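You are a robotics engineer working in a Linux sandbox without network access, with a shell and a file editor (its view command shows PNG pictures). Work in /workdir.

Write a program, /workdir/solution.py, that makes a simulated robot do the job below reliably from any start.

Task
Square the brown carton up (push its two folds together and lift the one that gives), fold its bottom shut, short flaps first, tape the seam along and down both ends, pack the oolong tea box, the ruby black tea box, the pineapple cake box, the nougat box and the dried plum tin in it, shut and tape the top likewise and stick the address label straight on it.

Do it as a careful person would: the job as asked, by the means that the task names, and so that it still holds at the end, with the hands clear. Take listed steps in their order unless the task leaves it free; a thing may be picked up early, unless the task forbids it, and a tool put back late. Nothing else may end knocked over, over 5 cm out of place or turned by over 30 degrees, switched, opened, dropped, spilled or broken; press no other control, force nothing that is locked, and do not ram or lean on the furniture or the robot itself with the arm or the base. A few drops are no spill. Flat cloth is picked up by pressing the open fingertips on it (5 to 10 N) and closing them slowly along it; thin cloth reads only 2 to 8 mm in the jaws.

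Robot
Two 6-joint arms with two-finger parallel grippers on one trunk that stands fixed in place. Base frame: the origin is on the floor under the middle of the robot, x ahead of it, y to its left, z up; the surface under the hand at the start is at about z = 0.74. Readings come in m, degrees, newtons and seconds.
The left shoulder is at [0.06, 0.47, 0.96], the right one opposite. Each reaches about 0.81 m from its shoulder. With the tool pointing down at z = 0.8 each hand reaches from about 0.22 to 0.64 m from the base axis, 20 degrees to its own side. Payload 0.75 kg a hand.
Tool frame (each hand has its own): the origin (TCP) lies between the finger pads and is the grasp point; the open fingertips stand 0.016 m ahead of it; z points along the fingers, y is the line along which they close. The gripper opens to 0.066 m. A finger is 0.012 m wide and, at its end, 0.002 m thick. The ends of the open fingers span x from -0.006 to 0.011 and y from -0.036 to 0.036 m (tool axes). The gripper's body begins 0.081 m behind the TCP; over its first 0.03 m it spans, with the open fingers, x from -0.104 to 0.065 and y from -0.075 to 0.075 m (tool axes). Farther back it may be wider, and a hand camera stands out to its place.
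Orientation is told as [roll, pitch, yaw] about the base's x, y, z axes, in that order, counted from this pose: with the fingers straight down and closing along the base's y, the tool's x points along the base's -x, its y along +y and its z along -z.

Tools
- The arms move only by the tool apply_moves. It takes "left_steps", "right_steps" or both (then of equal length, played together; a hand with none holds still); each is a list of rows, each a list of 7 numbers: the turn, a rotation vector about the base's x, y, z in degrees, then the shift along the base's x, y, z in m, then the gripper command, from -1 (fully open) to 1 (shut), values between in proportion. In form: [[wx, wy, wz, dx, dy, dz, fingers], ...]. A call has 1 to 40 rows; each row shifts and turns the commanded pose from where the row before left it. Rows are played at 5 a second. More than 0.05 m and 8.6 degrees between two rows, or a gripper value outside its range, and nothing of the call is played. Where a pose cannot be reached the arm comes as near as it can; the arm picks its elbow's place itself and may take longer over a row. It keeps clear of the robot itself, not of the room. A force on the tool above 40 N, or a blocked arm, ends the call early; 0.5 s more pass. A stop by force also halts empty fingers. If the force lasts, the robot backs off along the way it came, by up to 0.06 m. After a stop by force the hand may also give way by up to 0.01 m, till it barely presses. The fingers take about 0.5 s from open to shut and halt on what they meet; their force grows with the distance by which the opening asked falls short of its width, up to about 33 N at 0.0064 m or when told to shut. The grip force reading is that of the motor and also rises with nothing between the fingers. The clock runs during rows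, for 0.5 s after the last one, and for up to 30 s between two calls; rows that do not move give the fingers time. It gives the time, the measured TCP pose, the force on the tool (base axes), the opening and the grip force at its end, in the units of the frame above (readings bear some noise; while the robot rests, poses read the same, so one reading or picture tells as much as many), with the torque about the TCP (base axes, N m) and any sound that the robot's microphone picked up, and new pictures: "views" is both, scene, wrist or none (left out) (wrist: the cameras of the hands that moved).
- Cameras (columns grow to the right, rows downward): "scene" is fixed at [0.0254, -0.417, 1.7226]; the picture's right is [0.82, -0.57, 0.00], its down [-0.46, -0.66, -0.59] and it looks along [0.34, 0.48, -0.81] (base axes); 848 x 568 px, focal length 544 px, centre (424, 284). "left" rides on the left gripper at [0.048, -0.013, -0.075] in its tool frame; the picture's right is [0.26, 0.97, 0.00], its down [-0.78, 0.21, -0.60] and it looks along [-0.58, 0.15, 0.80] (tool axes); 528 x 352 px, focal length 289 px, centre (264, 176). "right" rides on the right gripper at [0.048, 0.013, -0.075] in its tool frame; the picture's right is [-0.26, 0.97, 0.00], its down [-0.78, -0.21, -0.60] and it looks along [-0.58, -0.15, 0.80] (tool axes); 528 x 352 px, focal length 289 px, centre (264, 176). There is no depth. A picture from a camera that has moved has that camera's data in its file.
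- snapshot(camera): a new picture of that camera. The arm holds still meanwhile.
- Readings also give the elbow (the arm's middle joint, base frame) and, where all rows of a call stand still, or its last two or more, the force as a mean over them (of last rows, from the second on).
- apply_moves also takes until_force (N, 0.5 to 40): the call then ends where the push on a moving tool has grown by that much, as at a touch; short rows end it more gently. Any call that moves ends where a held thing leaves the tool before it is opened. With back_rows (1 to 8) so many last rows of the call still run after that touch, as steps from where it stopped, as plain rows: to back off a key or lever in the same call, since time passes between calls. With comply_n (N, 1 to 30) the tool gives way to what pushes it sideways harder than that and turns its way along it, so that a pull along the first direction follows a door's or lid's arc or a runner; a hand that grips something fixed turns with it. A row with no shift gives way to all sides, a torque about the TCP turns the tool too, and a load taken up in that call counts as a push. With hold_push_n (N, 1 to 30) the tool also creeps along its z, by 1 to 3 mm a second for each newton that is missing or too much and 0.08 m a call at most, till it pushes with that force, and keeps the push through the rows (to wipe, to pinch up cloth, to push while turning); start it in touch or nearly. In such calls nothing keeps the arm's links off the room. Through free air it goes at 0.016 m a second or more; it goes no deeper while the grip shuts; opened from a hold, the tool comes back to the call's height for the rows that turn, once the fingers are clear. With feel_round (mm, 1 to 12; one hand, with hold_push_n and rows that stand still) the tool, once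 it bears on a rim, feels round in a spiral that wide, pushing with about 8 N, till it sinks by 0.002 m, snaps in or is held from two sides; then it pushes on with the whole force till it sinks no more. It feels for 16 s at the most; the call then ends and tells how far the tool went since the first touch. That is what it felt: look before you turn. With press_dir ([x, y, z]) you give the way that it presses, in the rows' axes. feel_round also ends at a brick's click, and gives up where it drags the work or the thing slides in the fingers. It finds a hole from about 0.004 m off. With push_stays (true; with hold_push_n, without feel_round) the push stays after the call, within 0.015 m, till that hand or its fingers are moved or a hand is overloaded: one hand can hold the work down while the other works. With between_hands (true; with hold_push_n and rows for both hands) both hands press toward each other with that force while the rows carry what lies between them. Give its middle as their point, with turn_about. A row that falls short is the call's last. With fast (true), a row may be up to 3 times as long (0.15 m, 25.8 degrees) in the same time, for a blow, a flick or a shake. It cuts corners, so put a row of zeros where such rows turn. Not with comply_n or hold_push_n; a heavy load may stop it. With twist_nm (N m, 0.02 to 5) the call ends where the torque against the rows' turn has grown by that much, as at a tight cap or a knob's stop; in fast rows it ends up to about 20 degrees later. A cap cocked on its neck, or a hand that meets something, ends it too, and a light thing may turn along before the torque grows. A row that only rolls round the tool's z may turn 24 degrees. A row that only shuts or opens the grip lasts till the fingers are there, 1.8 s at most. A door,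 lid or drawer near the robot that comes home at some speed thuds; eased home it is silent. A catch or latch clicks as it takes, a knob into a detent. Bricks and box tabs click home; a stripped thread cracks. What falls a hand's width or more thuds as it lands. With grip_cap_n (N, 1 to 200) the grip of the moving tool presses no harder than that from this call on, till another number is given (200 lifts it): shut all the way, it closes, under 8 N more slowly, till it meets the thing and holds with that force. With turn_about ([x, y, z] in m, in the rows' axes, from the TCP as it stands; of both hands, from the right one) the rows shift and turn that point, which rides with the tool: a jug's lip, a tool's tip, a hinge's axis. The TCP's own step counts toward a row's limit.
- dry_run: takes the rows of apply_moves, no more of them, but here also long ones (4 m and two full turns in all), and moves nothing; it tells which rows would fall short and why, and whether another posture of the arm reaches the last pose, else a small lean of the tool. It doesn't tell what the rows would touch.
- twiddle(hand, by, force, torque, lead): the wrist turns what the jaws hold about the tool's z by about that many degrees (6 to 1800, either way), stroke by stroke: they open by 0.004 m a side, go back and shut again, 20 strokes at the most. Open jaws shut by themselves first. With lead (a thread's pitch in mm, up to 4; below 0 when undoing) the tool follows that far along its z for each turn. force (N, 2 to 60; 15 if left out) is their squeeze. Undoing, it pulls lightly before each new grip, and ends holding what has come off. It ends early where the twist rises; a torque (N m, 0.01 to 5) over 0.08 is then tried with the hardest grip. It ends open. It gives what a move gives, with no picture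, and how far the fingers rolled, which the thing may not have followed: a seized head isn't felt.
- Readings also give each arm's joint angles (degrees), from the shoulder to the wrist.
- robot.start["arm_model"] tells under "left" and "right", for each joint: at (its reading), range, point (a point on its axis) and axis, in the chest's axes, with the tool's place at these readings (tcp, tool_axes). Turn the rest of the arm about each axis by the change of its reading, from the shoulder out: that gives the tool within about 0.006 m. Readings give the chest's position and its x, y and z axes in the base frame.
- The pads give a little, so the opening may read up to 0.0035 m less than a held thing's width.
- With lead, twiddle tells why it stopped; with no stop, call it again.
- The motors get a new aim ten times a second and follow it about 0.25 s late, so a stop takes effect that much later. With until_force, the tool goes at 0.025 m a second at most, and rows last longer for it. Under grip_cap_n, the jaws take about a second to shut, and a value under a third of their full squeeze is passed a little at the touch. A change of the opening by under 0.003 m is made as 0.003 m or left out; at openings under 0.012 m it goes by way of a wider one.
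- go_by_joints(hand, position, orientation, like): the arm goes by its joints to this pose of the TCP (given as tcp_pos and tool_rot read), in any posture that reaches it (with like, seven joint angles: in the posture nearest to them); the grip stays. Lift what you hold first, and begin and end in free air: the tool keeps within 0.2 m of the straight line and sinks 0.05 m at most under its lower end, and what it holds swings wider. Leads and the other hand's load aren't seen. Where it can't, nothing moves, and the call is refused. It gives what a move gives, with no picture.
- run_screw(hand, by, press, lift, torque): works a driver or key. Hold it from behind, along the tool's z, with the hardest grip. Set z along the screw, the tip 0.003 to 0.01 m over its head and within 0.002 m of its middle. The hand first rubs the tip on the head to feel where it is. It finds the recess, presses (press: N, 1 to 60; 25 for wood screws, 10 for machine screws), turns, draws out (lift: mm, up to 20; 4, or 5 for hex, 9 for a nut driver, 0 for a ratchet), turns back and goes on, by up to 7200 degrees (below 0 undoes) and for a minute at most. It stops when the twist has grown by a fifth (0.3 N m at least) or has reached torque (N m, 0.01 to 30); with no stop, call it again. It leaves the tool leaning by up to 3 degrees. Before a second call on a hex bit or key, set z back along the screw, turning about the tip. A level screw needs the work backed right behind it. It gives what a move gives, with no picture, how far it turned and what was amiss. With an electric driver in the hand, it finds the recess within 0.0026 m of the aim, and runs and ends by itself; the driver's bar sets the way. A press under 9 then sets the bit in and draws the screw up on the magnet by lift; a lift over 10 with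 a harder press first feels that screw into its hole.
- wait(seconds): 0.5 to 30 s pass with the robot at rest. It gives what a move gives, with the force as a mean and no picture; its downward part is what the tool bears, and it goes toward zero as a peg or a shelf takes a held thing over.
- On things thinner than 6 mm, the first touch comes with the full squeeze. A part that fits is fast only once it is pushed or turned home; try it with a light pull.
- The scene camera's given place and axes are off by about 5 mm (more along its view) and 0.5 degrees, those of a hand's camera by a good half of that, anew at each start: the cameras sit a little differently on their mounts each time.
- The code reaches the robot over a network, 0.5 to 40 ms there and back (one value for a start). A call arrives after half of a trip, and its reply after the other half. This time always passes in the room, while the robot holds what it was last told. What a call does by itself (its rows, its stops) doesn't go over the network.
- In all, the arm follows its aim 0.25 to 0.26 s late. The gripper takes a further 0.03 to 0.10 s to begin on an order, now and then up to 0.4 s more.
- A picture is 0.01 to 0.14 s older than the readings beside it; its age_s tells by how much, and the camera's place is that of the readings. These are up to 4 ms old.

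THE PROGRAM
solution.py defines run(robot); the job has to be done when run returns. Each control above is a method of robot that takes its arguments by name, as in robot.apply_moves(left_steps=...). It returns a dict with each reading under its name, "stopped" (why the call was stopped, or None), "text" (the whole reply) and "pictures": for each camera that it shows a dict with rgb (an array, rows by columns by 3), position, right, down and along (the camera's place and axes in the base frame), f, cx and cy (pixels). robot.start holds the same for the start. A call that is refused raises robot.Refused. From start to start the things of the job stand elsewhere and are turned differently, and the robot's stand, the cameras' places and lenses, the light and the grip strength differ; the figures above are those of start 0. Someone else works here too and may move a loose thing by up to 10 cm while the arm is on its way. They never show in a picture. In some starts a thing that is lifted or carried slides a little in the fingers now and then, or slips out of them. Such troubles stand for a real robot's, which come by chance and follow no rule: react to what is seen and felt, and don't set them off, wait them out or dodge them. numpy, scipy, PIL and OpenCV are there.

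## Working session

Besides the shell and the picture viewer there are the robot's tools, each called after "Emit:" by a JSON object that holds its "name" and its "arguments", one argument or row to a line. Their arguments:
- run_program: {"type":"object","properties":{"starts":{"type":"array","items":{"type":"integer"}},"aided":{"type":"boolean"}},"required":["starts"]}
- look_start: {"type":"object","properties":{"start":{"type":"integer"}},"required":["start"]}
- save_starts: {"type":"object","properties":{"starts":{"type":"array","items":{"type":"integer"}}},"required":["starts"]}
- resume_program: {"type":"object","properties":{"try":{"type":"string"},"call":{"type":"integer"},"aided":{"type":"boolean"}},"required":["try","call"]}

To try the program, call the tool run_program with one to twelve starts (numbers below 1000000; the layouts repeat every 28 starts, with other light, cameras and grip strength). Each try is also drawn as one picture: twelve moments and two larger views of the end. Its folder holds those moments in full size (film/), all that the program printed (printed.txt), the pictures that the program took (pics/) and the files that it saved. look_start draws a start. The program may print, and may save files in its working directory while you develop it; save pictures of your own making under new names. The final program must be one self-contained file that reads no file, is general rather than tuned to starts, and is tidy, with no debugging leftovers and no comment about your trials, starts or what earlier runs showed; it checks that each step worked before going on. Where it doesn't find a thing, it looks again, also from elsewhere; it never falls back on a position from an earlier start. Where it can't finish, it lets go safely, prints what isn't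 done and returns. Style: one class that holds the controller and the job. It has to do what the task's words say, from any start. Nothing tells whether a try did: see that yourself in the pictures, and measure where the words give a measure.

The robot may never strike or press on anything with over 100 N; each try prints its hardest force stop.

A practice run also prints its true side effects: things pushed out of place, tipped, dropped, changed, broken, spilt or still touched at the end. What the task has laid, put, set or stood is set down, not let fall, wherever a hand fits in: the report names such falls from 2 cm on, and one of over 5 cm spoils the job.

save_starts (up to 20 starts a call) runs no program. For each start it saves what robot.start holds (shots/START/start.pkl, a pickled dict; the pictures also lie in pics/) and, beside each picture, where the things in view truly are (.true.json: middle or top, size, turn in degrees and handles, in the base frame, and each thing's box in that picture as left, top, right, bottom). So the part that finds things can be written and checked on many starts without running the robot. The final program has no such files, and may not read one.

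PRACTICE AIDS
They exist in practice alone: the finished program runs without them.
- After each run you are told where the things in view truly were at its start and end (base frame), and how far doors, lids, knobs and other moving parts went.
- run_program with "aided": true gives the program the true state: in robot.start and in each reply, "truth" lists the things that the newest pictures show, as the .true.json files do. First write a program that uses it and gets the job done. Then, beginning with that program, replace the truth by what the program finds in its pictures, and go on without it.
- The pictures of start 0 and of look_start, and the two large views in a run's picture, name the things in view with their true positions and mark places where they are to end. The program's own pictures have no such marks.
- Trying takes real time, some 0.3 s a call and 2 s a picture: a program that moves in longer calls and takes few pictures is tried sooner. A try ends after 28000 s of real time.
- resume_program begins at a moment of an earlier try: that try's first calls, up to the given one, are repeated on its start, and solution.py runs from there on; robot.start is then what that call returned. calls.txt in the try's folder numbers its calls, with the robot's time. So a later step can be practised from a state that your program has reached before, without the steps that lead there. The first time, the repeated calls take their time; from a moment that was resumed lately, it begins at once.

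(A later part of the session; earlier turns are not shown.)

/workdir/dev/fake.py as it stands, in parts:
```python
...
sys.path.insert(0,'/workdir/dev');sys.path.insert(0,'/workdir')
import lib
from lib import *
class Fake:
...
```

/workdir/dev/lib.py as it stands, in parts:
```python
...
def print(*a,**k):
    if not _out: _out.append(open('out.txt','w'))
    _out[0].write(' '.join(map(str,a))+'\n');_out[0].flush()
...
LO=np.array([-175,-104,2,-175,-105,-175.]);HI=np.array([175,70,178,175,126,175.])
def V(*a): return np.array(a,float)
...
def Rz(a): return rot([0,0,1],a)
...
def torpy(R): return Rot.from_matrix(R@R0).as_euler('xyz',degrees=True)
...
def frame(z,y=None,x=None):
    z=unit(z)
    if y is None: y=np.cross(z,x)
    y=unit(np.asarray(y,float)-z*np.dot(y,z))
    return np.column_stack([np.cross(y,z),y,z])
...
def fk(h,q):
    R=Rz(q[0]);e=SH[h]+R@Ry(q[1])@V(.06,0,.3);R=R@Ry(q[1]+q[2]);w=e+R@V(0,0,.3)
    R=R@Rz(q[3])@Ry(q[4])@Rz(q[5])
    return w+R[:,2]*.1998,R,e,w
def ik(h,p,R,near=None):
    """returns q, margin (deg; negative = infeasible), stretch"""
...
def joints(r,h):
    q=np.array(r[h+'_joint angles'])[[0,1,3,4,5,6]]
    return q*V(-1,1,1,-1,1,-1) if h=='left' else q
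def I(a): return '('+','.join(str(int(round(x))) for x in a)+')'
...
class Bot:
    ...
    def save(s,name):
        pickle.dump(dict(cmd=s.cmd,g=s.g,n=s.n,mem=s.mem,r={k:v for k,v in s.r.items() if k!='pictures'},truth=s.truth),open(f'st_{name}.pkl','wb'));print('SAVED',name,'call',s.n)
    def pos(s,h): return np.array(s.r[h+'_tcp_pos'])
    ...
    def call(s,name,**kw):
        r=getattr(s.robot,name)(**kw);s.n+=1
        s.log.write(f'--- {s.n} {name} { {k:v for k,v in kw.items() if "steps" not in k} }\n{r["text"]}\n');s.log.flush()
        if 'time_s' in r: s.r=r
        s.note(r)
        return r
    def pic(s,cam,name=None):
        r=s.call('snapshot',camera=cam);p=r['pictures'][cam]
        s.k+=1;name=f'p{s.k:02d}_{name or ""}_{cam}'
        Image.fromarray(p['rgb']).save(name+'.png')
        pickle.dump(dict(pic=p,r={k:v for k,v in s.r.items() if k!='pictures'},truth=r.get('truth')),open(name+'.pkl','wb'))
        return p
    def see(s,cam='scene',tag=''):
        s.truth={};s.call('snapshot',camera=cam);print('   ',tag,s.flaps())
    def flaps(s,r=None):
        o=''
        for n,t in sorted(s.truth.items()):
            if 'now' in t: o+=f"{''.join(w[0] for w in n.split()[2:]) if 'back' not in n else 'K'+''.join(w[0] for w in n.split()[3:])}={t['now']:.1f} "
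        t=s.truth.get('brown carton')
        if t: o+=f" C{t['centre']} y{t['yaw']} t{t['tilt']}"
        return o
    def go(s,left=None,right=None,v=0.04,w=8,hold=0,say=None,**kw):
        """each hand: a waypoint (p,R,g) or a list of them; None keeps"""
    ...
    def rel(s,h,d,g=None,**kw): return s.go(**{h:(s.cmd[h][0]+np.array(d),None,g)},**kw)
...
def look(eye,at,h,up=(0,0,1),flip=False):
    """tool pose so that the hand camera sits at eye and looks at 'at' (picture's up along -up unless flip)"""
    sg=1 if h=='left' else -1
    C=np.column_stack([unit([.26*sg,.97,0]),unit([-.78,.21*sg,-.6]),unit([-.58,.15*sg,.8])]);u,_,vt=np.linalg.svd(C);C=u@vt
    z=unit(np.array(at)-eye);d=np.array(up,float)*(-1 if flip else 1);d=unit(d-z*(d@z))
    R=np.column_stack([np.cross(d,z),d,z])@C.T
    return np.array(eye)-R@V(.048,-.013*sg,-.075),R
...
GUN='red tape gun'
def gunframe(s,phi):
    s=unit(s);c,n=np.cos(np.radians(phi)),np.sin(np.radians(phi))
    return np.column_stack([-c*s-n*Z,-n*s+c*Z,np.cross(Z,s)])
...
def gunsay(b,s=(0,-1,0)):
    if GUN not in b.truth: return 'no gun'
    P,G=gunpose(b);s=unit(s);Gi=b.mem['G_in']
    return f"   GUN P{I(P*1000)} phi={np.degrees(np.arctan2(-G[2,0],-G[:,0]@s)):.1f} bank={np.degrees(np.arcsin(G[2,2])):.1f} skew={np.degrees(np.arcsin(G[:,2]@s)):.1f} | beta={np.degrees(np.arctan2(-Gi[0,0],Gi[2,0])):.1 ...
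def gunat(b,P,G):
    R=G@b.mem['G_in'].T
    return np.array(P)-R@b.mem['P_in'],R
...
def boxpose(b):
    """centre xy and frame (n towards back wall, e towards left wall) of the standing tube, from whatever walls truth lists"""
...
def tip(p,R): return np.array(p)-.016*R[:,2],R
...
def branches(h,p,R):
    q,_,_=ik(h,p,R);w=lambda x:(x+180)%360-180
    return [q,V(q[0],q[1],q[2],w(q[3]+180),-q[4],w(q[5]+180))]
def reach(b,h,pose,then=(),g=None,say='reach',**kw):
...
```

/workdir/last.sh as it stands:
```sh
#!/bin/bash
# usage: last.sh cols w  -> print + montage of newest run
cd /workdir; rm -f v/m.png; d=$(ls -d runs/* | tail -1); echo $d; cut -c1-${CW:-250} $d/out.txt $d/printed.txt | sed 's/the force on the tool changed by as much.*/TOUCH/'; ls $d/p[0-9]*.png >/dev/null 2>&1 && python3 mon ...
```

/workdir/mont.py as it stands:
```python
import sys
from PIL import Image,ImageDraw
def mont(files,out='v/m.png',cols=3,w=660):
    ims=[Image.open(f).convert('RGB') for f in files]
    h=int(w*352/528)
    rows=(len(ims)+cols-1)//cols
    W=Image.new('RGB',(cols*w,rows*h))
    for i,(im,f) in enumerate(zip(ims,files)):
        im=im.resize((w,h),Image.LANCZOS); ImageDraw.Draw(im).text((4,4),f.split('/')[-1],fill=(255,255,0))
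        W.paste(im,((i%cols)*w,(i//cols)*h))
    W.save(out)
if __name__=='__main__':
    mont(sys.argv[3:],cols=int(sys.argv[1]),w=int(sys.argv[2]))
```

```bash
cd /workdir; ./last.sh 3 560
```

```text
runs/034_start0
     Kbf=-0.9 Kw=88.7 fbf=40.9 lbf=84.5 lw=91.3 rbf=87.6 rtf=-0.3 rw=91.3  C[0.317, 0.006, 0.866] y-63.0 t90
[180] 329s back r:(424,-190,1007) e(3,3,-13) r(0,3,0) F(5,2,-1) w26  
[182] 335s down r:(402,-244,769) e(-6,-3,1) r(0,0,1) F(-2,-2,2) w66  
[183] 337s grip r:(402,-243,769) e(-5,-2,1) r(0,0,1) F(-3,-1,2) w22  
[184] 339s lift r:(400,-264,904) e(-8,-4,-16) r(-2,1,1) F(0,0,-7) w22  
[185] 341s hang r:(417,-340,1097) e(-3,0,-3) r(0,0,0) F(-5,-1,-8) w22  
     Kbf=-0.9 Kw=88.7 fbf=40.9 lbf=84.5 lw=91.3 rbf=87.6 rw=91.3  C[0.317, 0.006, 0.866] y-63.0 t90
   GUN P(458,-369,860) phi=88.9 bank=8.0 skew=-2.6 | beta=-11.5 pitch=1.1 Pin(41,-29,236)
  by joints left [-18. -16. 132.  91. -42. -72.] 36
[188] 347s reach l:(380,225,1052) e(2,-1,-9) r(1,1,0) F(0,0,-1) w66  
[191] 350s in l:(407,164,968) e(-5,4,-6) r(0,1,0) F(-4,3,0) w66  
[193] 352s grip l:(408,162,968) e(-4,3,-6) r(0,1,0) F(-4,2,0) w2  
     Kbf=-0.5 Kw=88.8 fbf=40.3 lbf=84.5 lw=91.2 rbf=87.5 rw=91.2  C[0.302, 0.002, 0.867] y-64.0 t90
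[195] 354s drag l:(477,36,971) e(0,4,-3) r(0,1,1) F(-4,5,5) w2  
     Kbf=-0.9 Ktf=0.5 Kw=88.8 fbf=40.3 lbf=84.5 lw=91.2 rbf=87.5  C[0.307, -0.061, 0.867] y-91.0 t90
[198] 357s t30 l:(453,34,962) e(4,3,-4) r(0,1,1) F(5,0,6) w2  
     Kbf=27.1 Ktf=2.4 Kw=89.5 fbf=38.3 lbf=85.0 lw=90.5 rbf=86.5  C[0.31, -0.062, 0.866] y-91.0 t90
[200] 359s t60 l:(430,33,944) e(0,1,-3) r(0,1,0) F(0,-1,4) w2  
     Kbf=56.2 Ktf=1.5 Kw=90.5 fbf=38.3 lbf=87.2 lw=89.5 rbf=87.7  C[0.312, -0.063, 0.867] y-91.0 t89
[202] 361s t82 l:(424,33,930) e(1,1,2) r(-1,2,0) F(0,1,8) w4  
     Kbf=73.0 Ktf=1.5 Kw=90.2 fbf=38.3 lbf=88.6 lw=89.8 rbf=88.6  C[0.314, -0.062, 0.867] y-91.0 t88
[208] 369s off l:(426,95,961) e(1,-3,-17) r(1,1,0) F(4,-3,-2) w26  
     Kbf=39.7 Ktf=0.4 Kw=89.9 fbf=38.3 lbf=86.1 lw=90.1 rbf=85.9  C[0.307, -0.06, 0.866] y-92.0 t90
C(307,-60,866)y-92.0t90 Kbf(437,-63,946)=40 Ktf(461,-64,778)=0 Kw(461,-64,866)=90 fbf(331,-60,947)=38 lbf(386,12,916)=86 lw(388,50,866)=90 rbf(382,-135,916)=86 
SAVED long call 210
```

View /workdir/v/m.png

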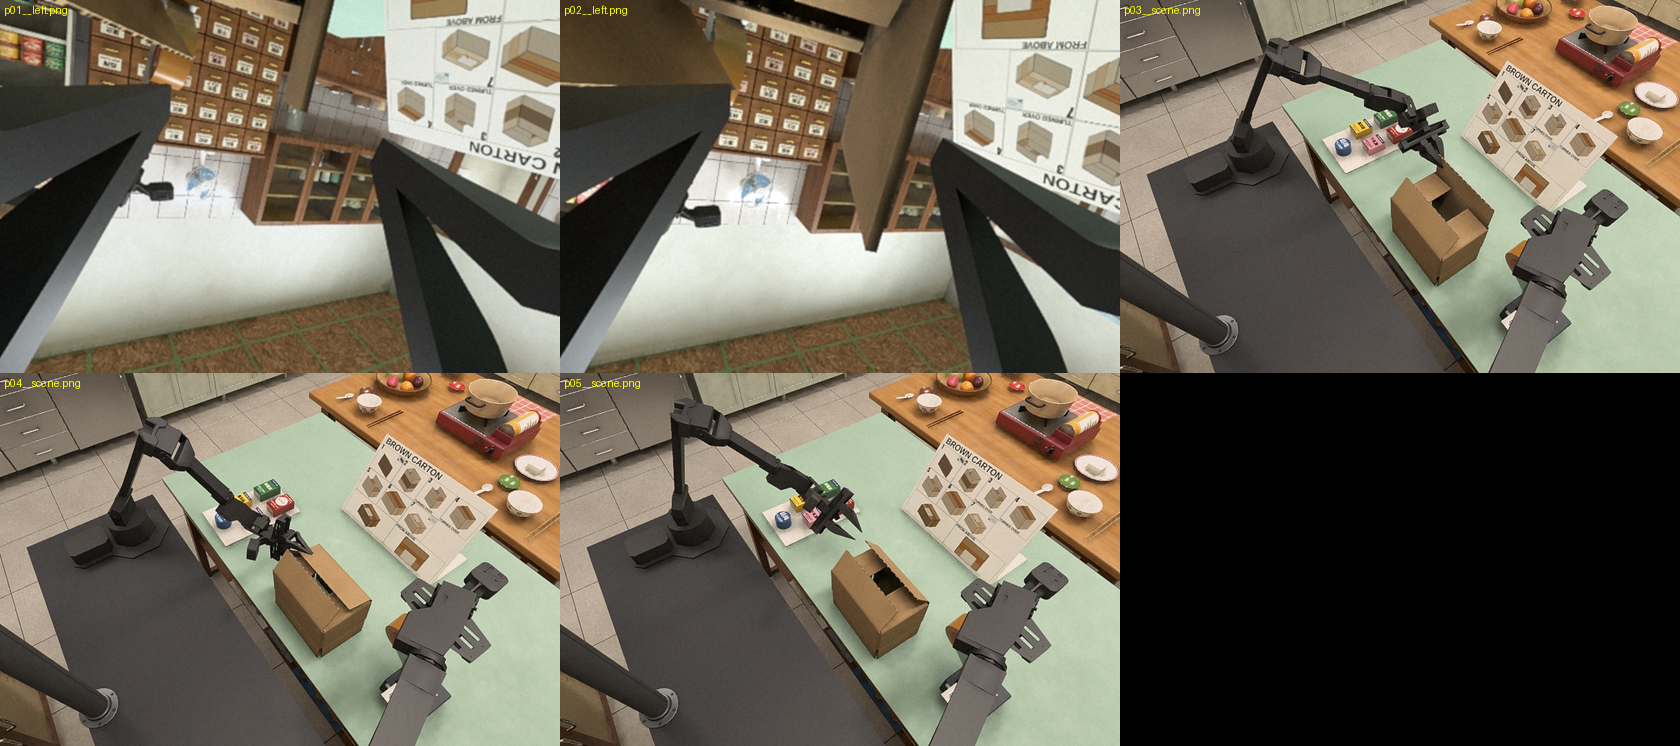

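```bash
cd /workdir; cat > solution.py <<'E'
import sys; sys.path.insert(0,'/workdir/dev')
from lib import *
def run(robot):
    b=Bot(robot,'/workdir/runs/034_start0/st_long.pkl');b.see()
    c,n,e=boxpose(b);H=.916;S=-e
    RL=frame(-Z*np.cos(.7)-e*np.sin(.7),x=-Z)
    at=lambda z:tip(c+e*.07-n*.008+Z*z,RL)
    b.rel('left',[0,.03,.06])
    reach(b,'left',at(1.03),[at(.9)],g=-1);b.pic('left')
    for z in (.97,.95,.93,.91,.90):
        b.go(left=at(z),v=.006,say=f'z{z}');b.see()
    b.pic('scene');b.save('held')
    print(gunsay(b,S))
    G=gunframe(S,50)
    b.go(right=[gunat(b,c-e*.16+Z*.97,gunframe(S,60)),gunat(b,c+e*.0+Z*.965,G)],hold=2,say='over');b.pic('scene');b.pic('right');print(gunsay(b,S))
    b.go(right=gunat(b,c+Z*.955,G),hold=2,say='over');b.see();print(gunsay(b,S))
    b.rel('right',[0,0,-.05],v=0.005,until_force=4,say='touch');b.see();print(gunsay(b,S));b.save('touch')
    b.rel('right',[0,0,-.008],v=0.005,say='press')
    for i in range(3):
        b.rel('right',S*.03,v=0.005,say='roll');b.pic('scene');print(gunsay(b,S),b.flaps())
    b.pic('left');b.pic('right');b.save('rolled')
E
python3 dev/fake.py 034 210
```

```text
[212] 369s None l:(426,125,1021)  lq(-26,10,115,81,-48,-15) m56 d0.376 
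[213] 369s reach l:(380,16,1026)  lq(-45,22,75,146,-59,-122) m29 d0.514 
[215] 369s z0.97 l:(380,16,966)  lq(-45,24,83,142,-51,-115) m29 d0.511 
[217] 369s z0.95 l:(380,16,946)  lq(-45,25,85,141,-49,-112) m33 d0.489 
[219] 369s z0.93 l:(380,16,926)  lq(-45,27,87,139,-46,-109) m35 d0.483 
[221] 369s z0.91 l:(380,16,906)  lq(-45,29,88,137,-44,-107) m37 d0.478 
[223] 369s z0.9 l:(380,16,896)  lq(-45,29,89,136,-43,-105) m39 d0.474 
SAVED held call 225
   GUN P(460,-369,860) phi=88.6 bank=8.0 skew=-4.6 | beta=-11.5 pitch=1.1 Pin(41,-29,237)
[226] 369s over r:(373,-190,1167)  rq(30,-8,87,26,70,36) m37 d0.488 
   GUN P(459,-369,860) phi=88.5 bank=7.9 skew=-4.0 | beta=0.4 pitch=-36.7 Pin(-78,-326,146)
[229] 369s over r:(344,-119,1311)  rq(32,-9,81,60,58,40) m57 d0.498 
   GUN P(459,-369,860) phi=88.5 bank=7.9 skew=-4.0 | beta=44.5 pitch=-67.5 Pin(-222,-465,-116)
[231] 369s touch r:(344,-119,1261)  rq(32,-11,93,66,53,30) m69 d0.494 
   GUN P(460,-369,860) phi=88.6 bank=8.0 skew=-4.6 | beta=44.7 pitch=-67.4 Pin(-216,-417,-128)
SAVED touch call 232
[233] 369s press r:(344,-119,1253)  rq(32,-11,94,67,53,28) m73 d0.456 
[234] 369s roll r:(343,-149,1253)  rq(27,-14,97,69,57,26) m69 d0.451 
   GUN P(460,-369,860) phi=88.6 bank=8.0 skew=-4.7 | beta=44.7 pitch=-67.4 Pin(-210,-402,-101) Kbf=39.7 Ktf=0.4 Kw=89.9 fbf=38.3 lbf=86.1 lw=90.1 rbf=85.9  C[0.307, -0.06, 0.866] y-92.0 t90
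[236] 369s roll r:(342,-179,1253)  rq(21,-16,100,71,63,24) m63 d0.441 
   GUN P(460,-369,860) phi=88.6 bank=8.0 skew=-4.7 | beta=44.7 pitch=-67.4 Pin(-206,-396,-72) Kbf=39.7 Ktf=0.4 Kw=89.9 fbf=38.3 lbf=86.1 lw=90.1 rbf=85.9  C[0.307, -0.06, 0.866] y-92.0 t90
[238] 369s roll r:(341,-209,1253)  rq(15,-18,101,72,68,22) m58 d0.433 
   GUN P(460,-369,860) phi=88.6 bank=8.0 skew=-4.7 | beta=44.7 pitch=-67.4 Pin(-201,-390,-43) Kbf=39.7 Ktf=0.4 Kw=89.9 fbf=38.3 lbf=86.1 lw=90.1 rbf=85.9  C[0.307, -0.06, 0.866] y-92.0 t90
SAVED rolled call 241
```

```bash
cd /workdir; python3 - <<'E'
s=open('dev/lib.py').read()
s=s.replace("    if GUN not in b.truth: return 'no gun'\n","    if GUN not in b.truth or (os.environ.get('FAKE') and 'G_in' in b.mem): return '    no gun'\n")
open('dev/lib.py','w').write(s)
s=open('dev/fake.py').read()
s=s.replace("import lib\n","os.environ['FAKE']='1'\nimport lib\n")
open('dev/fake.py','w').write(s)
E
python3 dev/fake.py 034 210 | tail -9
```

```text
[226] 369s over r:(373,-190,1167)  rq(30,-8,87,26,70,36) m37 d0.488 
[229] 369s over r:(373,-190,1157)  rq(30,-8,90,27,68,35) m58 d0.470 
[231] 369s touch r:(373,-190,1107)  rq(30,-9,100,29,60,30) m59 d0.467 
SAVED touch call 232
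[233] 369s press r:(373,-190,1099)  rq(30,-9,101,29,58,29) m67 d0.432 
[234] 369s roll r:(372,-220,1099)  rq(26,-11,104,31,61,24) m65 d0.427 
[236] 369s roll r:(371,-250,1099)  rq(20,-14,106,33,64,19) m62 d0.416 
[238] 369s roll r:(370,-280,1099)  rq(14,-16,108,35,67,14) m59 d0.408 
SAVED rolled call 241
```

Emit:
{"name": "resume_program", "arguments": {
  "try": "034_start0",
  "call": 210,
  "aided": true
}}

```text
start 0: the program ran to its end; ended at 393 s after 31 calls; force stops 0; side effects: parcel is still touched; parcel left bottom is still touched; parcel front bottom is still touched; parcel gun is still touched; picture: runs/035_start0/film.png
truly, at the start (base frame, m): brown carton middle [0.47, 0.155, 0.742], turned -90.0 degrees; oolong tea box middle [0.555, 0.452, 0.766], turned -92.0 degrees; brown carton inside top [0.425, 0.155, 0.818], turned -90.0 degrees; ruby black tea box middle [0.551, 0.358, 0.766], turned -92.0 degrees; pineapple cake box middle [0.442, 0.456, 0.764], turned -92.0 degrees; nougat box middle [0.438, 0.362, 0.764], turned -92.0 degrees; dried plum tin middle [0.343, 0.413, 0.766], turned -92.0 degrees; address label middle [0.419, -0.387, 0.815], turned -91.0 degrees; label feeder middle [0.445, -0.388, 0.777], turned -91.0 degrees; white parts board middle [0.455, 0.409, 0.743], turned -92.0 degrees; brown carton left bottom flap middle [0.385, 0.19, 0.748], turned to 0.0 degrees (shut 90.0, open 0.0); brown carton front bottom flap middle [0.381, 0.155, 0.742], turned to 0.0 degrees (shut 90.0, open 0.0); brown carton left wall middle [0.47, 0.19, 0.748], turned to 2.0 degrees (shut 90.0, open 0.0); red tape gun middle [0.492, -0.218, 0.769], turned 3.0 degrees; brown carton left top flap middle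 [0.555, 0.19, 0.748], turned to 0.0 degrees (shut 90.0, open 0.0); brown carton front top flap middle [0.559, 0.155, 0.742], turned to 0.0 degrees (shut 90.0, open 0.0)
truly, at the end (base frame, m): brown carton middle [0.355, -0.052, 0.866], turned -79.0 degrees; oolong tea box middle [0.555, 0.452, 0.766], turned -92.0 degrees; brown carton inside top [0.43, -0.038, 0.911], turned -79.0 degrees; ruby black tea box middle [0.551, 0.358, 0.766], turned -92.0 degrees; pineapple cake box middle [0.442, 0.456, 0.764], turned -92.0 degrees; nougat box middle [0.438, 0.362, 0.764], turned -92.0 degrees; dried plum tin middle [0.343, 0.413, 0.766], turned -92.0 degrees; address label middle [0.419, -0.387, 0.815], turned -91.0 degrees; brown carton left bottom flap middle [0.416, 0.033, 0.913], turned to 89.8 degrees (shut 90.0, open 0.0); brown carton front bottom flap middle [0.387, -0.046, 0.936], turned to 60.1 degrees (shut 90.0, open 0.0); brown carton back bottom flap middle [0.486, -0.03, 0.949], turned to 33.6 degrees (shut 90.0, open 0.0); red tape gun middle [0.415, -0.181, 1.08], turned 79.0 degrees; brown carton right bottom flap middle [0.445, -0.111, 0.915], turned to 87.1 degrees (shut 90.0, open 0.0); brown carton back wall middle [0.506, -0.026, 0.866], turned to 91.2 degrees (shut 90.0, open 0.0); brown carton front top flap middle [0.353, -0.053, 0.778], turned to -3.3 degrees (shut 90.0, open 0.0); brown carton right wall middle [0.452, -0.149, 0.866], turned to 88.8 degrees (shut 90.0, open 0.0)
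truly, parts that move: brown carton left bottom flap turns from 90 (shut) to 0 (open) degrees: 0 at the start, 0 to 90.6 on the way, 89.8 at the end; brown carton front bottom flap turns from 90 (shut) to 0 (open) degrees: 0 at the start, 0 to 64 on the way, 60.1 at the end; brown carton left wall turns from 90 (shut) to 0 (open) degrees: 2 at the start, 2 to 91.3 on the way, 88.5 at the end; brown carton left top flap turns from 90 (shut) to 0 (open) degrees: 0 at the start, 0 to 0 on the way, 0 at the end; brown carton front top flap turns from 90 (shut) to 0 (open) degrees: 0 at the start, -8.6 to 1.6 on the way, -3.3 at the end; brown carton back bottom flap turns from 90 (shut) to 0 (open) degrees: -0.9 at the start, -1 to 73 on the way, 33.6 at the end; brown carton right bottom flap turns from 90 (shut) to 0 (open) degrees: 87.6 at the start, 85.8 to 88.6 on the way, 87.1 at the end; brown carton right wall turns from 90 (shut) to 0 (open) degrees: 91.3 at the start, 88.4 to 91.3 on the way, 88.8 at the end
```

```bash
cd /workdir; ./last.sh 3 560
```

```text
runs/035_start0
     Kbf=39.7 Ktf=0.4 Kw=89.9 fbf=38.3 lbf=86.1 lw=90.1 rbf=85.9  C[0.307, -0.06, 0.866] y-92.0 t90
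[213] 372s reach l:(380,21,1034) e(1,3,-8) r(0,0,0) F(-5,5,-2) w66  
[215] 374s z0.97 l:(379,19,979) e(0,1,-3) r(0,0,0) F(1,-1,2) w66  
     Kbf=39.7 Kw=89.9 fbf=38.3 ftf=1.6 lbf=86.1 lw=90.1 rbf=85.9  C[0.307, -0.06, 0.866] y-92.0 t90
[217] 376s z0.95 l:(378,19,961) e(-1,1,-2) r(0,0,0) F(1,-1,2) w66  
     Kbf=39.6 Kw=90.0 fbf=38.3 ftf=1.4 lbf=86.0 lw=90.0 rbf=85.8  C[0.312, -0.059, 0.866] y-92.0 t90
[219] 377s z0.93 l:(378,17,948) e(-1,-1,6) r(0,0,0) F(0,1,8) w66  
     Kbf=39.5 Kw=90.1 fbf=46.2 ftf=-1.1 lbf=86.6 lw=89.9 rbf=86.6  C[0.317, -0.059, 0.866] y-93.0 t90
[221] 378s z0.91 l:(377,14,938) e(-2,-5,16) r(-2,0,1) F(-2,1,15) w66  
     Kbf=39.5 Kw=90.1 fbf=45.7 ftf=-7.0 lbf=86.5 lw=89.9 rbf=86.6  C[0.325, -0.059, 0.866] y-93.0 t90
[223] 379s z0.9 l:(381,14,935) e(2,-4,23) r(-2,0,1) F(-1,5,20) w66  
     Kbf=39.4 Kw=90.2 fbf=41.1 ftf=-6.2 lbf=90.2 lw=89.8 rbf=86.1  C[0.331, -0.059, 0.866] y-93.0 t90
SAVED held call 225
   GUN P(460,-369,860) phi=88.6 bank=8.0 skew=-4.6 | beta=-11.4 pitch=1.1 Pin(40,-28,237)
[226] 382s over r:(382,-212,1168) e(9,-22,-1) r(-4,-4,-1) F(2,-13,6) w36  
   GUN P(421,-173,937) phi=71.5 bank=5.0 skew=8.6 | beta=-6.8 pitch=-16.6 Pin(17,-101,215)
[229] 384s over r:(370,-189,1153) e(1,-3,-4) r(0,1,-1) F(1,0,0) w18  
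     Kbf=40.4 Kw=91.5 fbf=41.7 ftf=-8.6 lbf=90.5 rbf=87.7 rw=88.5  C[0.358, -0.051, 0.866] y-78.0 t90
   GUN P(438,-24,985) phi=37.9 bank=4.0 skew=6.9 | beta=1.4 pitch=-4.4 Pin(-34,-49,238)
[231] 386s touch r:(370,-189,1118) e(1,-3,0) r(0,0,-1) F(-2,-2,-2) w16  stopped in row 10 (right hand): TOUCH
     Kbf=34.7 Kw=91.5 fbf=63.4 ftf=-7.8 lbf=90.3 rbf=87.3 rw=88.5  C[0.357, -0.051, 0.866] y-78.0 t90
   GUN P(441,-16,958) phi=35.6 bank=7.9 skew=3.6 | beta=0.6 pitch=-2.7 Pin(-35,-41,240)
SAVED touch call 232
[233] 387s press r:(370,-188,1117) e(1,-2,7) r(0,0,-1) F(2,-3,5) w16  
[234] 389s roll r:(371,-213,1109) e(3,3,-1) r(0,1,0) F(4,4,1) w15  
   GUN P(442,-29,961) phi=32.4 bank=14.0 skew=-1.8 | beta=0.7 pitch=0.6 Pin(-41,-24,242) Kbf=34.3 Kw=91.4 fbf=63.3 ftf=-5.7 lbf=90.0 rbf=87.3 rw=88.6  C[0.356, -0.052, 0.866] y-78.0 t90
[236] 391s roll r:(371,-244,1109) e(3,2,-1) r(0,1,-1) F(5,3,0) w14  
   GUN P(446,-59,964) phi=31.8 bank=16.0 skew=-2.3 | beta=1.1 pitch=1.2 Pin(-45,-20,242) Kbf=33.9 Kw=91.3 fbf=62.1 ftf=-4.6 lbf=90.0 rbf=87.2 rw=88.7  C[0.356, -0.052, 0.866] y-79.0 t90
[238] 393s roll r:(369,-275,1108) e(3,1,-1) r(0,1,-1) F(6,2,0) w14  
   GUN P(451,-89,966) phi=31.8 bank=16.9 skew=-1.1 | beta=2.5 pitch=1.1 Pin(-51,-19,242) Kbf=33.6 Kw=91.2 fbf=60.1 ftf=-3.4 lbf=89.9 rbf=87.1 rw=88.8  C[0.355, -0.052, 0.866] y-79.0 t90
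SAVED rolled call 241
```

View /workdir/v/m.png

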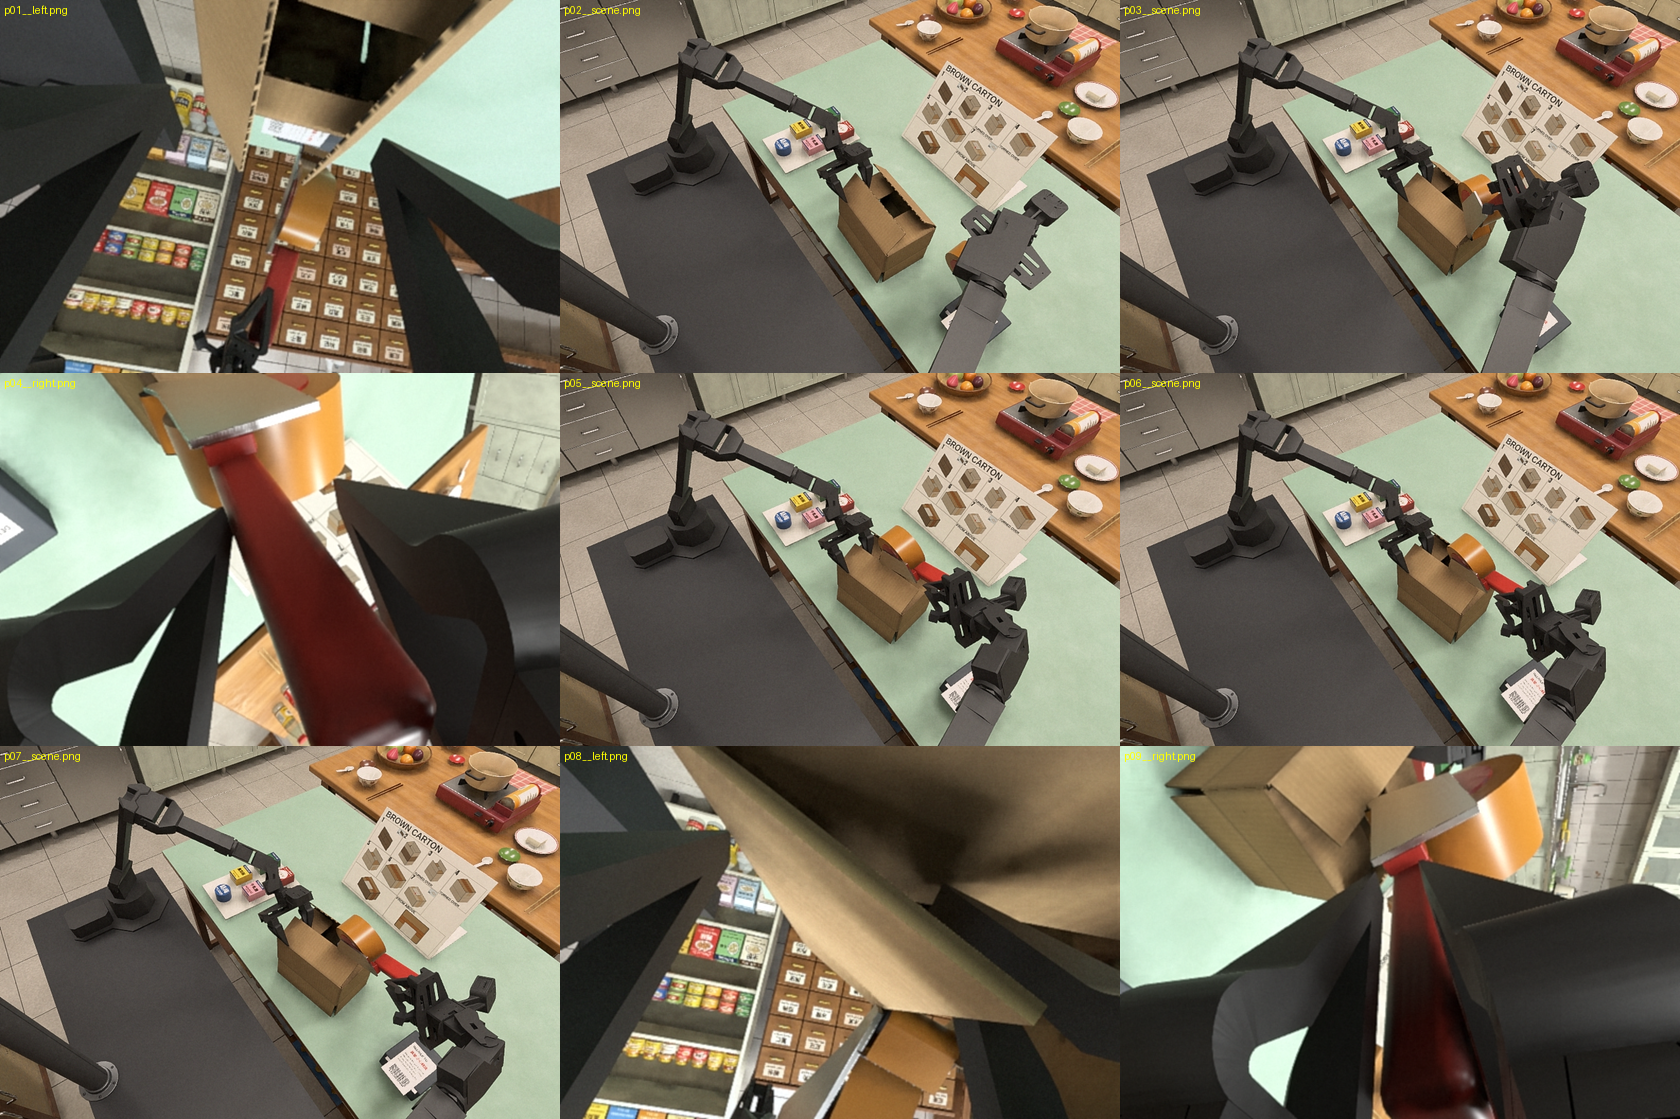

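```bash
cd /workdir; python3 - <<'E'
import pickle
d=pickle.load(open('runs/035_start0/p01__left.pkl','rb'))
for t in d['truth']: print(t)
print({k:v for k,v in d['pic'].items() if k!='rgb'})
d=pickle.load(open('shots/0/start.pkl','rb'));print(d['arm_model']['left'])
E
cat runs/027_start0/solution.py | head -30; ls shots/0/pics; cat shots/0/pics/000_left.true.json | head -c 1500
```

```text
{'name': 'brown carton', 'centre': [0.307, -0.06, 0.866], 'size': [0.22, 0.101, 0.004], 'yaw': -92.0, 'tilt': 90, 'foot_top_z': [0.816, 0.917]}
{'name': 'oolong tea box', 'centre': [0.555, 0.452, 0.766], 'size': [0.052, 0.09, 0.038], 'yaw': -92.0, 'tilt': 0, 'foot_top_z': [0.747, 0.785]}
{'name': 'brown carton inside', 'top': [0.384, -0.062, 0.911], 'size': [0.208, 0.138], 'yaw': -92.0}
{'name': 'ruby black tea box', 'centre': [0.551, 0.358, 0.766], 'size': [0.052, 0.09, 0.038], 'yaw': -92.0, 'tilt': 0, 'foot_top_z': [0.747, 0.785]}
{'name': 'pineapple cake box', 'centre': [0.442, 0.456, 0.764], 'size': [0.052, 0.068, 0.034], 'yaw': -92.0, 'tilt': 0, 'foot_top_z': [0.747, 0.781]}
{'name': 'nougat box', 'centre': [0.438, 0.362, 0.764], 'size': [0.052, 0.068, 0.034], 'yaw': -92.0, 'tilt': 0, 'foot_top_z': [0.747, 0.781]}
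{'name': 'dried plum tin', 'centre': [0.343, 0.413, 0.766], 'size': [0.055, 0.055, 0.038], 'yaw': -92.0, 'tilt': 0, 'foot_top_z': [0.747, 0.785]}
{'name': 'address label', 'centre': [0.419, -0.387, 0.815], 'size': [0.076, 0.114, 0.0], 'yaw': -91.0, 'tilt': 0, 'foot_top_z': [0.814, 0.816]}
{'name': 'brown carton left bottom flap', 'centre': [0.386, 0.012, 0.916], 'handles': [[0.41, -0.018, 0.918]], 'moves': 'turns', 'axis': [1.0, -0.03, 0.0], 'pivot': [0.388, 0.05, 0.913], 'now': 86.1, 'shut_open': [90.0, 0.0]}
{'name': 'red tape gun', 'centre': [0.438, -0.321, 1.001], 'size': [0.307, 0.125, 0.058], 'yaw': 11.0, 'tilt': 82, 'foot_top_z': [0.844, 1.159], 'handles': [[0.426, -0.341, 1.093]]}
{'name': 'brown carton front bottom flap', 'centre': [0.331, -0.06, 0.947], 'handles': [[0.351, -0.025, 0.97]], 'moves': 'turns', 'axis': [0.03, 1.0, 0.0], 'pivot': [0.307, -0.06, 0.917], 'now': 38.3, 'shut_open': [90.0, 0.0]}
{'name': 'brown carton back bottom flap', 'centre': [0.437, -0.063, 0.946], 'handles': [[0.417, -0.098, 0.969]], 'moves': 'turns', 'axis': [-0.03, -1.0, 0.0], 'pivot': [0.461, -0.064, 0.917], 'now': 39.7, 'shut_open': [90.0, 0.0]}
{'name': 'brown carton left wall', 'centre': [0.388, 0.05, 0.866], 'moves': 'turns', 'axis': [0.0, 0.0, 1.0], 'pivot': [0.462, 0.046, 0.866], 'now': 90.1, 'shut_open': [90.0, 0.0]}
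{'name': 'brown carton right bottom flap', 'centre': [0.382, -0.135, 0.916], 'handles': [[0.359, -0.105, 0.918]], 'moves': 'turns', 'axis': [-1.0, 0.03, 0.0], 'pivot': [0.381, -0.174, 0.913], 'now': 85.9, 'shut_open': [90.0, 0.0]}
{'name': 'brown carton back wall', 'centre': [0.461, -0.064, 0.866], 'moves': 'turns', 'axis': [0.0, 0.0, 1.0], 'pivot': [0.456, -0.174, 0.866], 'now': 89.9, 'shut_open': [90.0, 0.0]}
{'name': 'brown carton right wall', 'centre': [0.381, -0.174, 0.866], 'moves': 'turns', 'axis': [0.0, 0.0, 1.0], 'pivot': [0.306, -0.17, 0.866], 'now': 90.1, 'shut_open': [90.0, 0.0]}
{'position': array([0.3706, 0.1055, 1.061 ]), 'right': array([ 0.9717,  0.1647, -0.1688]), 'down': array([ 0.2035, -0.2235,  0.9532]), 'along': array([ 0.1193, -0.9606, -0.2507]), 'f': 289.0, 'cx': 264.0, 'cy': 176.0, 'age_s': 0.105}
{'at': [21.22, -17.93, 0.01, 115.52, 0.04, 82.97, 21.17], 'range': [[-175.0, 175.0], [-104.0, 70.0], [0.0, 0.0], [2.0, 178.0], [-175.0, 175.0], [-105.0, 126.0], [-175.0, 175.0]], 'point': [[0.06, 0.47, -0.048], [0.06, 0.47, 0.0], [0.06, 0.47, 0.0], [0.0267, 0.4829, 0.3038], [0.2115, 0.4112, 0.2773], [0.3039, 0.3753, 0.2641], [0.303, 0.3756, 0.1594]], 'axis': [[0.0, 0.0, -1.0], [0.3619, 0.9322, 0.0], [0.0, 0.0, 0.0], [0.3619, 0.9322, 0.0], [-0.924, 0.3587, 0.1321], [0.3618, 0.9322, -0.0007], [0.0093, -0.0029, 1.0]], 'slides': [False, False, False, False, False, False, False], 'tcp': [0.3022, 0.3759, 0.0644], 'tool_axes': [[-1.0, -0.0001, 0.0085], [-0.0001, 1.0, 0.0029], [-0.0085, 0.0029, -1.0]]}
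import sys; sys.path.insert(0,'/workdir/dev')
from lib import *
def run(robot):
    b=Bot(robot)
    T=V(.40,-.12,.93)
    p,R=look(T+V(0,.33,.09),T+V(0,0,.07),'left',(0,0,1))
    print(p,torpy(R),ik('left',p,R))
    b.go(left=(p,R,-1),right=(T,R0,1),hold=2);b.pic('left')
    b.go(right=(T,Rz(90)@R0,1),hold=2);b.pic('left')
    b.go(right=(T,Rz(90)@R0,-1),hold=3);b.pic('left')
    b.go(right=(T+V(0,0,.07),frame([0,1,0],y=[-1,0,0]),-1),hold=3);b.pic('left')
000_left.json
000_left.png
000_left.true.json
000_right.json
000_right.png
000_right.true.json
000_scene.json
000_scene.png
000_scene.true.json
{"time_s": 0.0, "things": [{"name": "brown carton", "centre": [0.47, 0.155, 0.742], "size": [0.22, 0.101, 0.004], "yaw": -90.0, "tilt": 0, "foot_top_z": [0.74, 0.743], "box": [20, 53, 158, 154]}, {"name": "oolong tea box", "centre": [0.555, 0.452, 0.766], "size": [0.052, 0.09, 0.038], "yaw": -92.0, "tilt": 0, "foot_top_z": [0.747, 0.785], "box": [248, 173, 299, 236]}, {"name": "brown carton inside", "top": [0.425, 0.155, 0.818], "size": [0.208, 0.138], "yaw": -90.0}, {"name": "ruby black tea box", "centre": [0.551, 0.358, 0.766], "size": [0.052, 0.09, 0.038], "yaw": -92.0, "tilt": 0, "foot_top_z": [0.747, 0.785], "box": [189, 157, 237, 224]}, {"name": "pineapple cake box", "centre": [0.442, 0.456, 0.764], "size": [0.052, 0.068, 0.034], "yaw": -92.0, "tilt": 0, "foot_top_z": [0.747, 0.781], "box": [272, 113, 329, 177]}, {"name": "nougat box", "centre": [0.438, 0.362, 0.764], "size": [0.052, 0.068, 0.034], "yaw": -92.0, "tilt": 0, "foot_top_z": [0.747, 0.781], "box": [203, 92, 257, 160]}, {"name": "dried plum tin", "centre": [0.343, 0.413, 0.766], "size": [0.055, 0.055, 0.038], "yaw": -92.0, "tilt": 0, "foot_top_z": [0.747, 0.785], "box": [265, 33, 318, 95]}, {"name": "address label",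 "centre": [0.419, -0.387, 0.815], "size": [0.076, 0.114, 0.0], "yaw": -91.0, "tilt": 0, "foot_top_z": [0.814, 0.816]}, {"name": "label feeder", "centre": [0.445, -0.388, 0.777], "size": [0.12, 0.118, 0.075], "yaw": -91.0, "tilt": 0, "foot_top_z": [0.74, 0.815]}, {"name": "white parts board", "cent
```

```bash
cd /workdir; ls runs/035_start0/pics | head -8; ls runs/035_start0/pics | grep -c true; cat runs/035_start0/pics/$(ls runs/035_start0/pics | grep left.json | head -1); python3 -c "
import cv2;print(cv2.__version__,hasattr(cv2,'SIFT_create'))"; sed -n 1,30p runs/035_start0/log.txt | cut -c1-300
```

```text
255_scene.json
255_scene.png
256_scene.json
256_scene.png
259_left.json
259_left.png
261_scene.json
261_scene.png
0
{"position": [0.3706, 0.1055, 1.061], "right": [0.9717, 0.1647, -0.1688], "down": [0.2035, -0.2235, 0.9532], "along": [0.1193, -0.9606, -0.2507], "f": 289.0, "cx": 264.0, "cy": 176.0, "age_s": 0.105}4.12.0 True
--- 211 snapshot {'camera': 'scene'}
taken
--- 212 apply_moves {}
time_s: 369.6
left_tcp_pos: [0.4245, 0.125, 1.0162]
left_tool_rot: [65.9, -45.5, -149.1]
left_force: [0.5, 0.0, -2.9]
left_wrist_torque: [0.07, 0.0, 0.16]
left_gripper_width: 0.0265
left_grasp_force: 0.0
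left_joint angles: [26.3, 10.1, 0.0, 114.7, -81.2, -48.3, 15.8]
left_elbow: [0.1598, 0.421, 1.2451]
right_tcp_pos: [0.419, -0.3405, 1.0974]
right_tool_rot: [0.0, -19.5, 0.3]
right_force: [-1.2, -0.9, -4.2]
right_wrist_torque: [-0.08, 0.09, 0.03]
right_gripper_width: 0.0218
right_grasp_force: 33.1
right_joint angles: [23.9, -7.4, 0.0, 93.5, -7.9, 76.1, 24.2]
right_elbow: [0.079, -0.4619, 1.265]
left joints allow a turn about the tool's z of: [190.0, -160.0]
chest position: [-0.0, -0.0003, 0.9601]
chest axes: [[1.0, 0.0, -0.0001], [0.0, 1.0, 0.0], [0.0001, 0.0, 1.0]]
--- 213 apply_moves {}
time_s: 371.5
left_tcp_pos: [0.3795, 0.0213, 1.0338]
left_tool_rot: [-0.5, -39.7, -91.6]
left_force: [-5.4, 4.6, -2.0]
left_wrist_torque: [-0.06, -0.02, 0.03]
left_gripper_width: 0.0659
```

```bash
cd /workdir; cat > solution.py <<'E'
import sys; sys.path.insert(0,'/workdir/dev')
from lib import *
def run(robot):
    b=Bot(robot);b.pic('scene');rng=np.random.default_rng(1)
    for h,sg in(('left',1),('right',-1)):
        home=(b.cmd[h][0].copy(),b.cmd[h][1].copy());q0=joints(b.r,h);k=0
        b.pic(h)
        while k<44:
            eye=V(rng.uniform(.25,.5),sg*rng.uniform(0,.45),rng.uniform(1.02,1.2));at=V(rng.uniform(.45,.75),rng.uniform(-.1,.35),.78)
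            p,R=look(eye,at,h,up=Rz(rng.uniform(-180,180))@V(1,0,0)+V(0,0,.5))
            if p[2]<.96 or p[0]>.52 or sg*p[1]<0: continue
            qs=[q for q in branches(h,p,R) if min((q-LO).min(),(HI-q).min())>10 and abs(q[4])>12]
            if not qs or ik(h,p,R)[2]>.585 or fk(h,qs[0])[3][2]<.95: continue
            q=min(qs,key=lambda q:np.abs(q-joints(b.r,h)).sum())
            if np.abs(q-joints(b.r,h))[3:].sum()>170: continue
            if min(fk(h,joints(b.r,h)+(q-joints(b.r,h))*t)[0][2] for t in np.linspace(0,1,9))<.93: continue
            q=q*V(-1,1,1,-1,1,-1) if h=='left' else q
            try: b.call('go_by_joints',hand=h,position=list(map(float,p)),orientation=list(map(float,torpy(R))),like=[float(x) for x in np.insert(q,2,0)])
            except robot.Refused as e: print('refused',str(e)[:100]);continue
            b.pic(h);k+=1
            print(h,I(joints(b.r,h)),I((b.pos(h)-p)*1000),b.r['time_s'])
        q=q0*V(-1,1,1,-1,1,-1) if h=='left' else q0
        b.call('go_by_joints',hand=h,position=list(map(float,home[0])),orientation=list(map(float,torpy(home[1]))),like=[float(x) for x in np.insert(q,2,0)])
        b.pic(h)
E
mkdir -p runs/000_x; python3 - <<'E'
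import pickle
d=pickle.load(open('/workdir/shots/0/start.pkl','rb'))
import json
t=json.load(open('/workdir/shots/0/pics/000_scene.true.json'))['things']
pickle.dump(dict(n=0,r={k:v for k,v in d.items() if k!='pictures'},truth={x['name']:x for x in t}),open('/workdir/runs/000_x/st_0.pkl','wb'))
E
python3 dev/fake.py 000 0 | awk '{print $2}' | tr '\n' ' '
```

```text
(-1,-2,109,-32,66,59) (-16,-6,108,-27,71,48) (-72,1,109,76,59,100) (-22,6,86,19,80,86) (-43,-9,108,15,71,-11) (-36,19,64,25,91,79) (-17,6,79,-8,96,48) (-52,10,91,-9,58,-50) (-47,12,101,46,43,41) (-39,-8,121,54,47,33) (-71,15,121,100,78,33) (-10,-17,102,-5,89,48) (-50,27,85,41,99,-4) (-42,20,77,15,61,32) (-13,0,113,-36,64,40) (-31,21,69,25,96,68) (14,-19,121,-46,86,27) (-66,4,114,61,68,3) (-67,15,94,43,76,-4) (-73,21,86,81,78,106) (-43,-12,131,58,23,35) (-69,11,104,72,80,27) (-70,17,95,62,89,14) (-26,-3,100,-29,70,-13) (-42,25,62,4,79,-53) (-20,-20,130,-85,44,-43) (-51,14,76,1,80,-47) (-42,-16,122,36,57,13) (-69,7,113,72,80,28) (-72,4,113,83,61,46) (-27,-4,136,134,40,23) (-66,4,107,59,71,21) (-42,2,99,31,64,20) (-65,5,91,57,77,103) (-78,9,96,81,87,109) (-39,-4,104,44,77,46) (-69,21,95,55,92,8) (-44,26,73,49,93,29) (-16,-24,129,-11,50,53) (18,-11,129,-60,67,14) (-3,-3,108,-64,63,-61) (-22,17,103,-80,50,-71) (-65,-1,122,-82,-20,-36) (-5,17,106,-86,83,-38) (40,20,63,28,88,-3) (38,0,97,33,66,-4) (30,-27,112,-30,61,-64) (3,30,47,40,114,-43) (32,17,80,20,66,-79) (-4,-6,127,67,83,-29) (41,16,93,71,32,39) (0,7,101,53,98,-46) (20,28,59,55,98,13) (33,12,86,64,33,97) (59,7,91,-23,26,130) (5,-17,116,60,34,143) (34,11,89,59,55,11) (50,-22,119,-49,62,-38) (65,15,97,-77,52,-18) (46,-13,132,-43,34,-45) (60,1,111,-40,33,-37) (34,-7,90,1,73,-66) (34,1,89,8,73,-70) (62,-24,119,-43,46,-56) (14,-13,131,-93,-17,-20) (7,-23,142,-107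,-30,-2) (12,4,114,-126,-26,20) (12,-8,123,-100,-18,-18) (59,-18,138,-78,37,-24) (60,-34,148,-73,37,-18) (44,7,80,-4,82,-4) (8,8,129,113,72,-2) (18,-21,137,66,47,-19) (-3,6,107,56,95,-36) (55,32,48,-7,83,12) (52,21,59,-20,85,-72) (26,5,102,36,64,-63) (20,2,97,63,75,-2) (14,-8,115,57,68,-3) (23,29,84,66,81,-26) (16,6,112,67,75,-30) (29,13,84,18,85,-20) (14,22,90,78,84,4) (21,18,70,37,79,12) (22,34,56,59,99,-8) (5,7,73,23,90,-90) (50,39,43,-9,92,15) (50,-4,106,23,38,61) 
```

Emit:
{"name": "run_program", "arguments": {
  "starts": [0],
  "aided": true
}}

```text
start 0: the program ran to its end; ended at 165 s after 183 calls; force stops 0; side effects: none; picture: runs/036_start0/film.png
truly, at the start (base frame, m): brown carton middle [0.47, 0.155, 0.742], turned -90.0 degrees; oolong tea box middle [0.555, 0.452, 0.766], turned -92.0 degrees; brown carton inside top [0.425, 0.155, 0.818], turned -90.0 degrees; ruby black tea box middle [0.551, 0.358, 0.766], turned -92.0 degrees; pineapple cake box middle [0.442, 0.456, 0.764], turned -92.0 degrees; nougat box middle [0.438, 0.362, 0.764], turned -92.0 degrees; dried plum tin middle [0.343, 0.413, 0.766], turned -92.0 degrees; address label middle [0.419, -0.387, 0.815], turned -91.0 degrees; label feeder middle [0.445, -0.388, 0.777], turned -91.0 degrees; white parts board middle [0.455, 0.409, 0.743], turned -92.0 degrees; brown carton left bottom flap middle [0.385, 0.19, 0.748], turned to 0.0 degrees (shut 90.0, open 0.0); brown carton front bottom flap middle [0.381, 0.155, 0.742], turned to 0.0 degrees (shut 90.0, open 0.0); brown carton left wall middle [0.47, 0.19, 0.748], turned to 2.0 degrees (shut 90.0, open 0.0); red tape gun middle [0.492, -0.218, 0.769], turned 3.0 degrees; brown carton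 left top flap middle [0.555, 0.19, 0.748], turned to 0.0 degrees (shut 90.0, open 0.0); brown carton front top flap middle [0.559, 0.155, 0.742], turned to 0.0 degrees (shut 90.0, open 0.0)
truly, at the end (base frame, m): brown carton middle [0.47, 0.155, 0.742], turned -90.0 degrees; oolong tea box middle [0.555, 0.452, 0.766], turned -92.0 degrees; brown carton inside top [0.425, 0.155, 0.818], turned -90.0 degrees; ruby black tea box middle [0.551, 0.358, 0.766], turned -92.0 degrees; pineapple cake box middle [0.442, 0.456, 0.764], turned -92.0 degrees; nougat box middle [0.438, 0.362, 0.764], turned -92.0 degrees; dried plum tin middle [0.343, 0.413, 0.766], turned -92.0 degrees; address label middle [0.419, -0.387, 0.815], turned -91.0 degrees; label feeder middle [0.445, -0.388, 0.777], turned -91.0 degrees; white parts board middle [0.455, 0.409, 0.743], turned -92.0 degrees; brown carton left bottom flap middle [0.385, 0.19, 0.748], turned to 0.0 degrees (shut 90.0, open 0.0); brown carton front bottom flap middle [0.381, 0.155, 0.742], turned to 0.0 degrees (shut 90.0, open 0.0); brown carton left wall middle [0.47, 0.19, 0.748], turned to 2.0 degrees (shut 90.0, open 0.0); red tape gun middle [0.492, -0.218, 0.769], turned 3.0 degrees; brown carton left top flap middle [0.555, 0.19, 0.748], turned to 0.0 degrees (shut 90.0, open 0.0); brown carton front top flap middle [0.559, 0.155, 0.742], turned to 0.0 degrees (shut 90.0, open 0.0)
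truly, parts that move: brown carton left bottom flap turns from 90 (shut) to 0 (open) degrees: 0 at the start, 0 to 0 on the way, 0 at the end; brown carton front bottom flap turns from 90 (shut) to 0 (open) degrees: 0 at the start, 0 to 0 on the way, 0 at the end; brown carton left wall turns from 90 (shut) to 0 (open) degrees: 2 at the start, 2 to 2 on the way, 2 at the end; brown carton left top flap turns from 90 (shut) to 0 (open) degrees: 0 at the start, 0 to 0 on the way, 0 at the end; brown carton front top flap turns from 90 (shut) to 0 (open) degrees: 0 at the start, 0 to 0 on the way, 0 at the end; brown carton back bottom flap turns from 90 (shut) to 0 (open) degrees: 0 at the start, 0 to 0 on the way, 0 at the end; brown carton back wall turns from 90 (shut) to 0 (open) degrees: 178 at the start, 178 to 178 on the way, 178 at the end; brown carton back top flap turns from 90 (shut) to 0 (open) degrees: 0 at the start, 0 to 0 on the way, 0 at the end
```

```bash
cd /workdir; d=$(ls -d runs/* | tail -1); grep -c . $d/out.txt; grep refused $d/out.txt | head -3; tail -3 $d/out.txt; cat $d/printed.txt | tail; python3 mont.py 8 200 $(ls $d/p[0-9]*.png | sed -n '1~2p')
```

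```text
88
right (5,9,73,23,91,-89) (5,2,-14) 159.0
right (50,40,44,-9,92,14) (-1,-3,-8) 161.1
right (50,-1,105,23,39,61) (2,2,-16) 163.2
```

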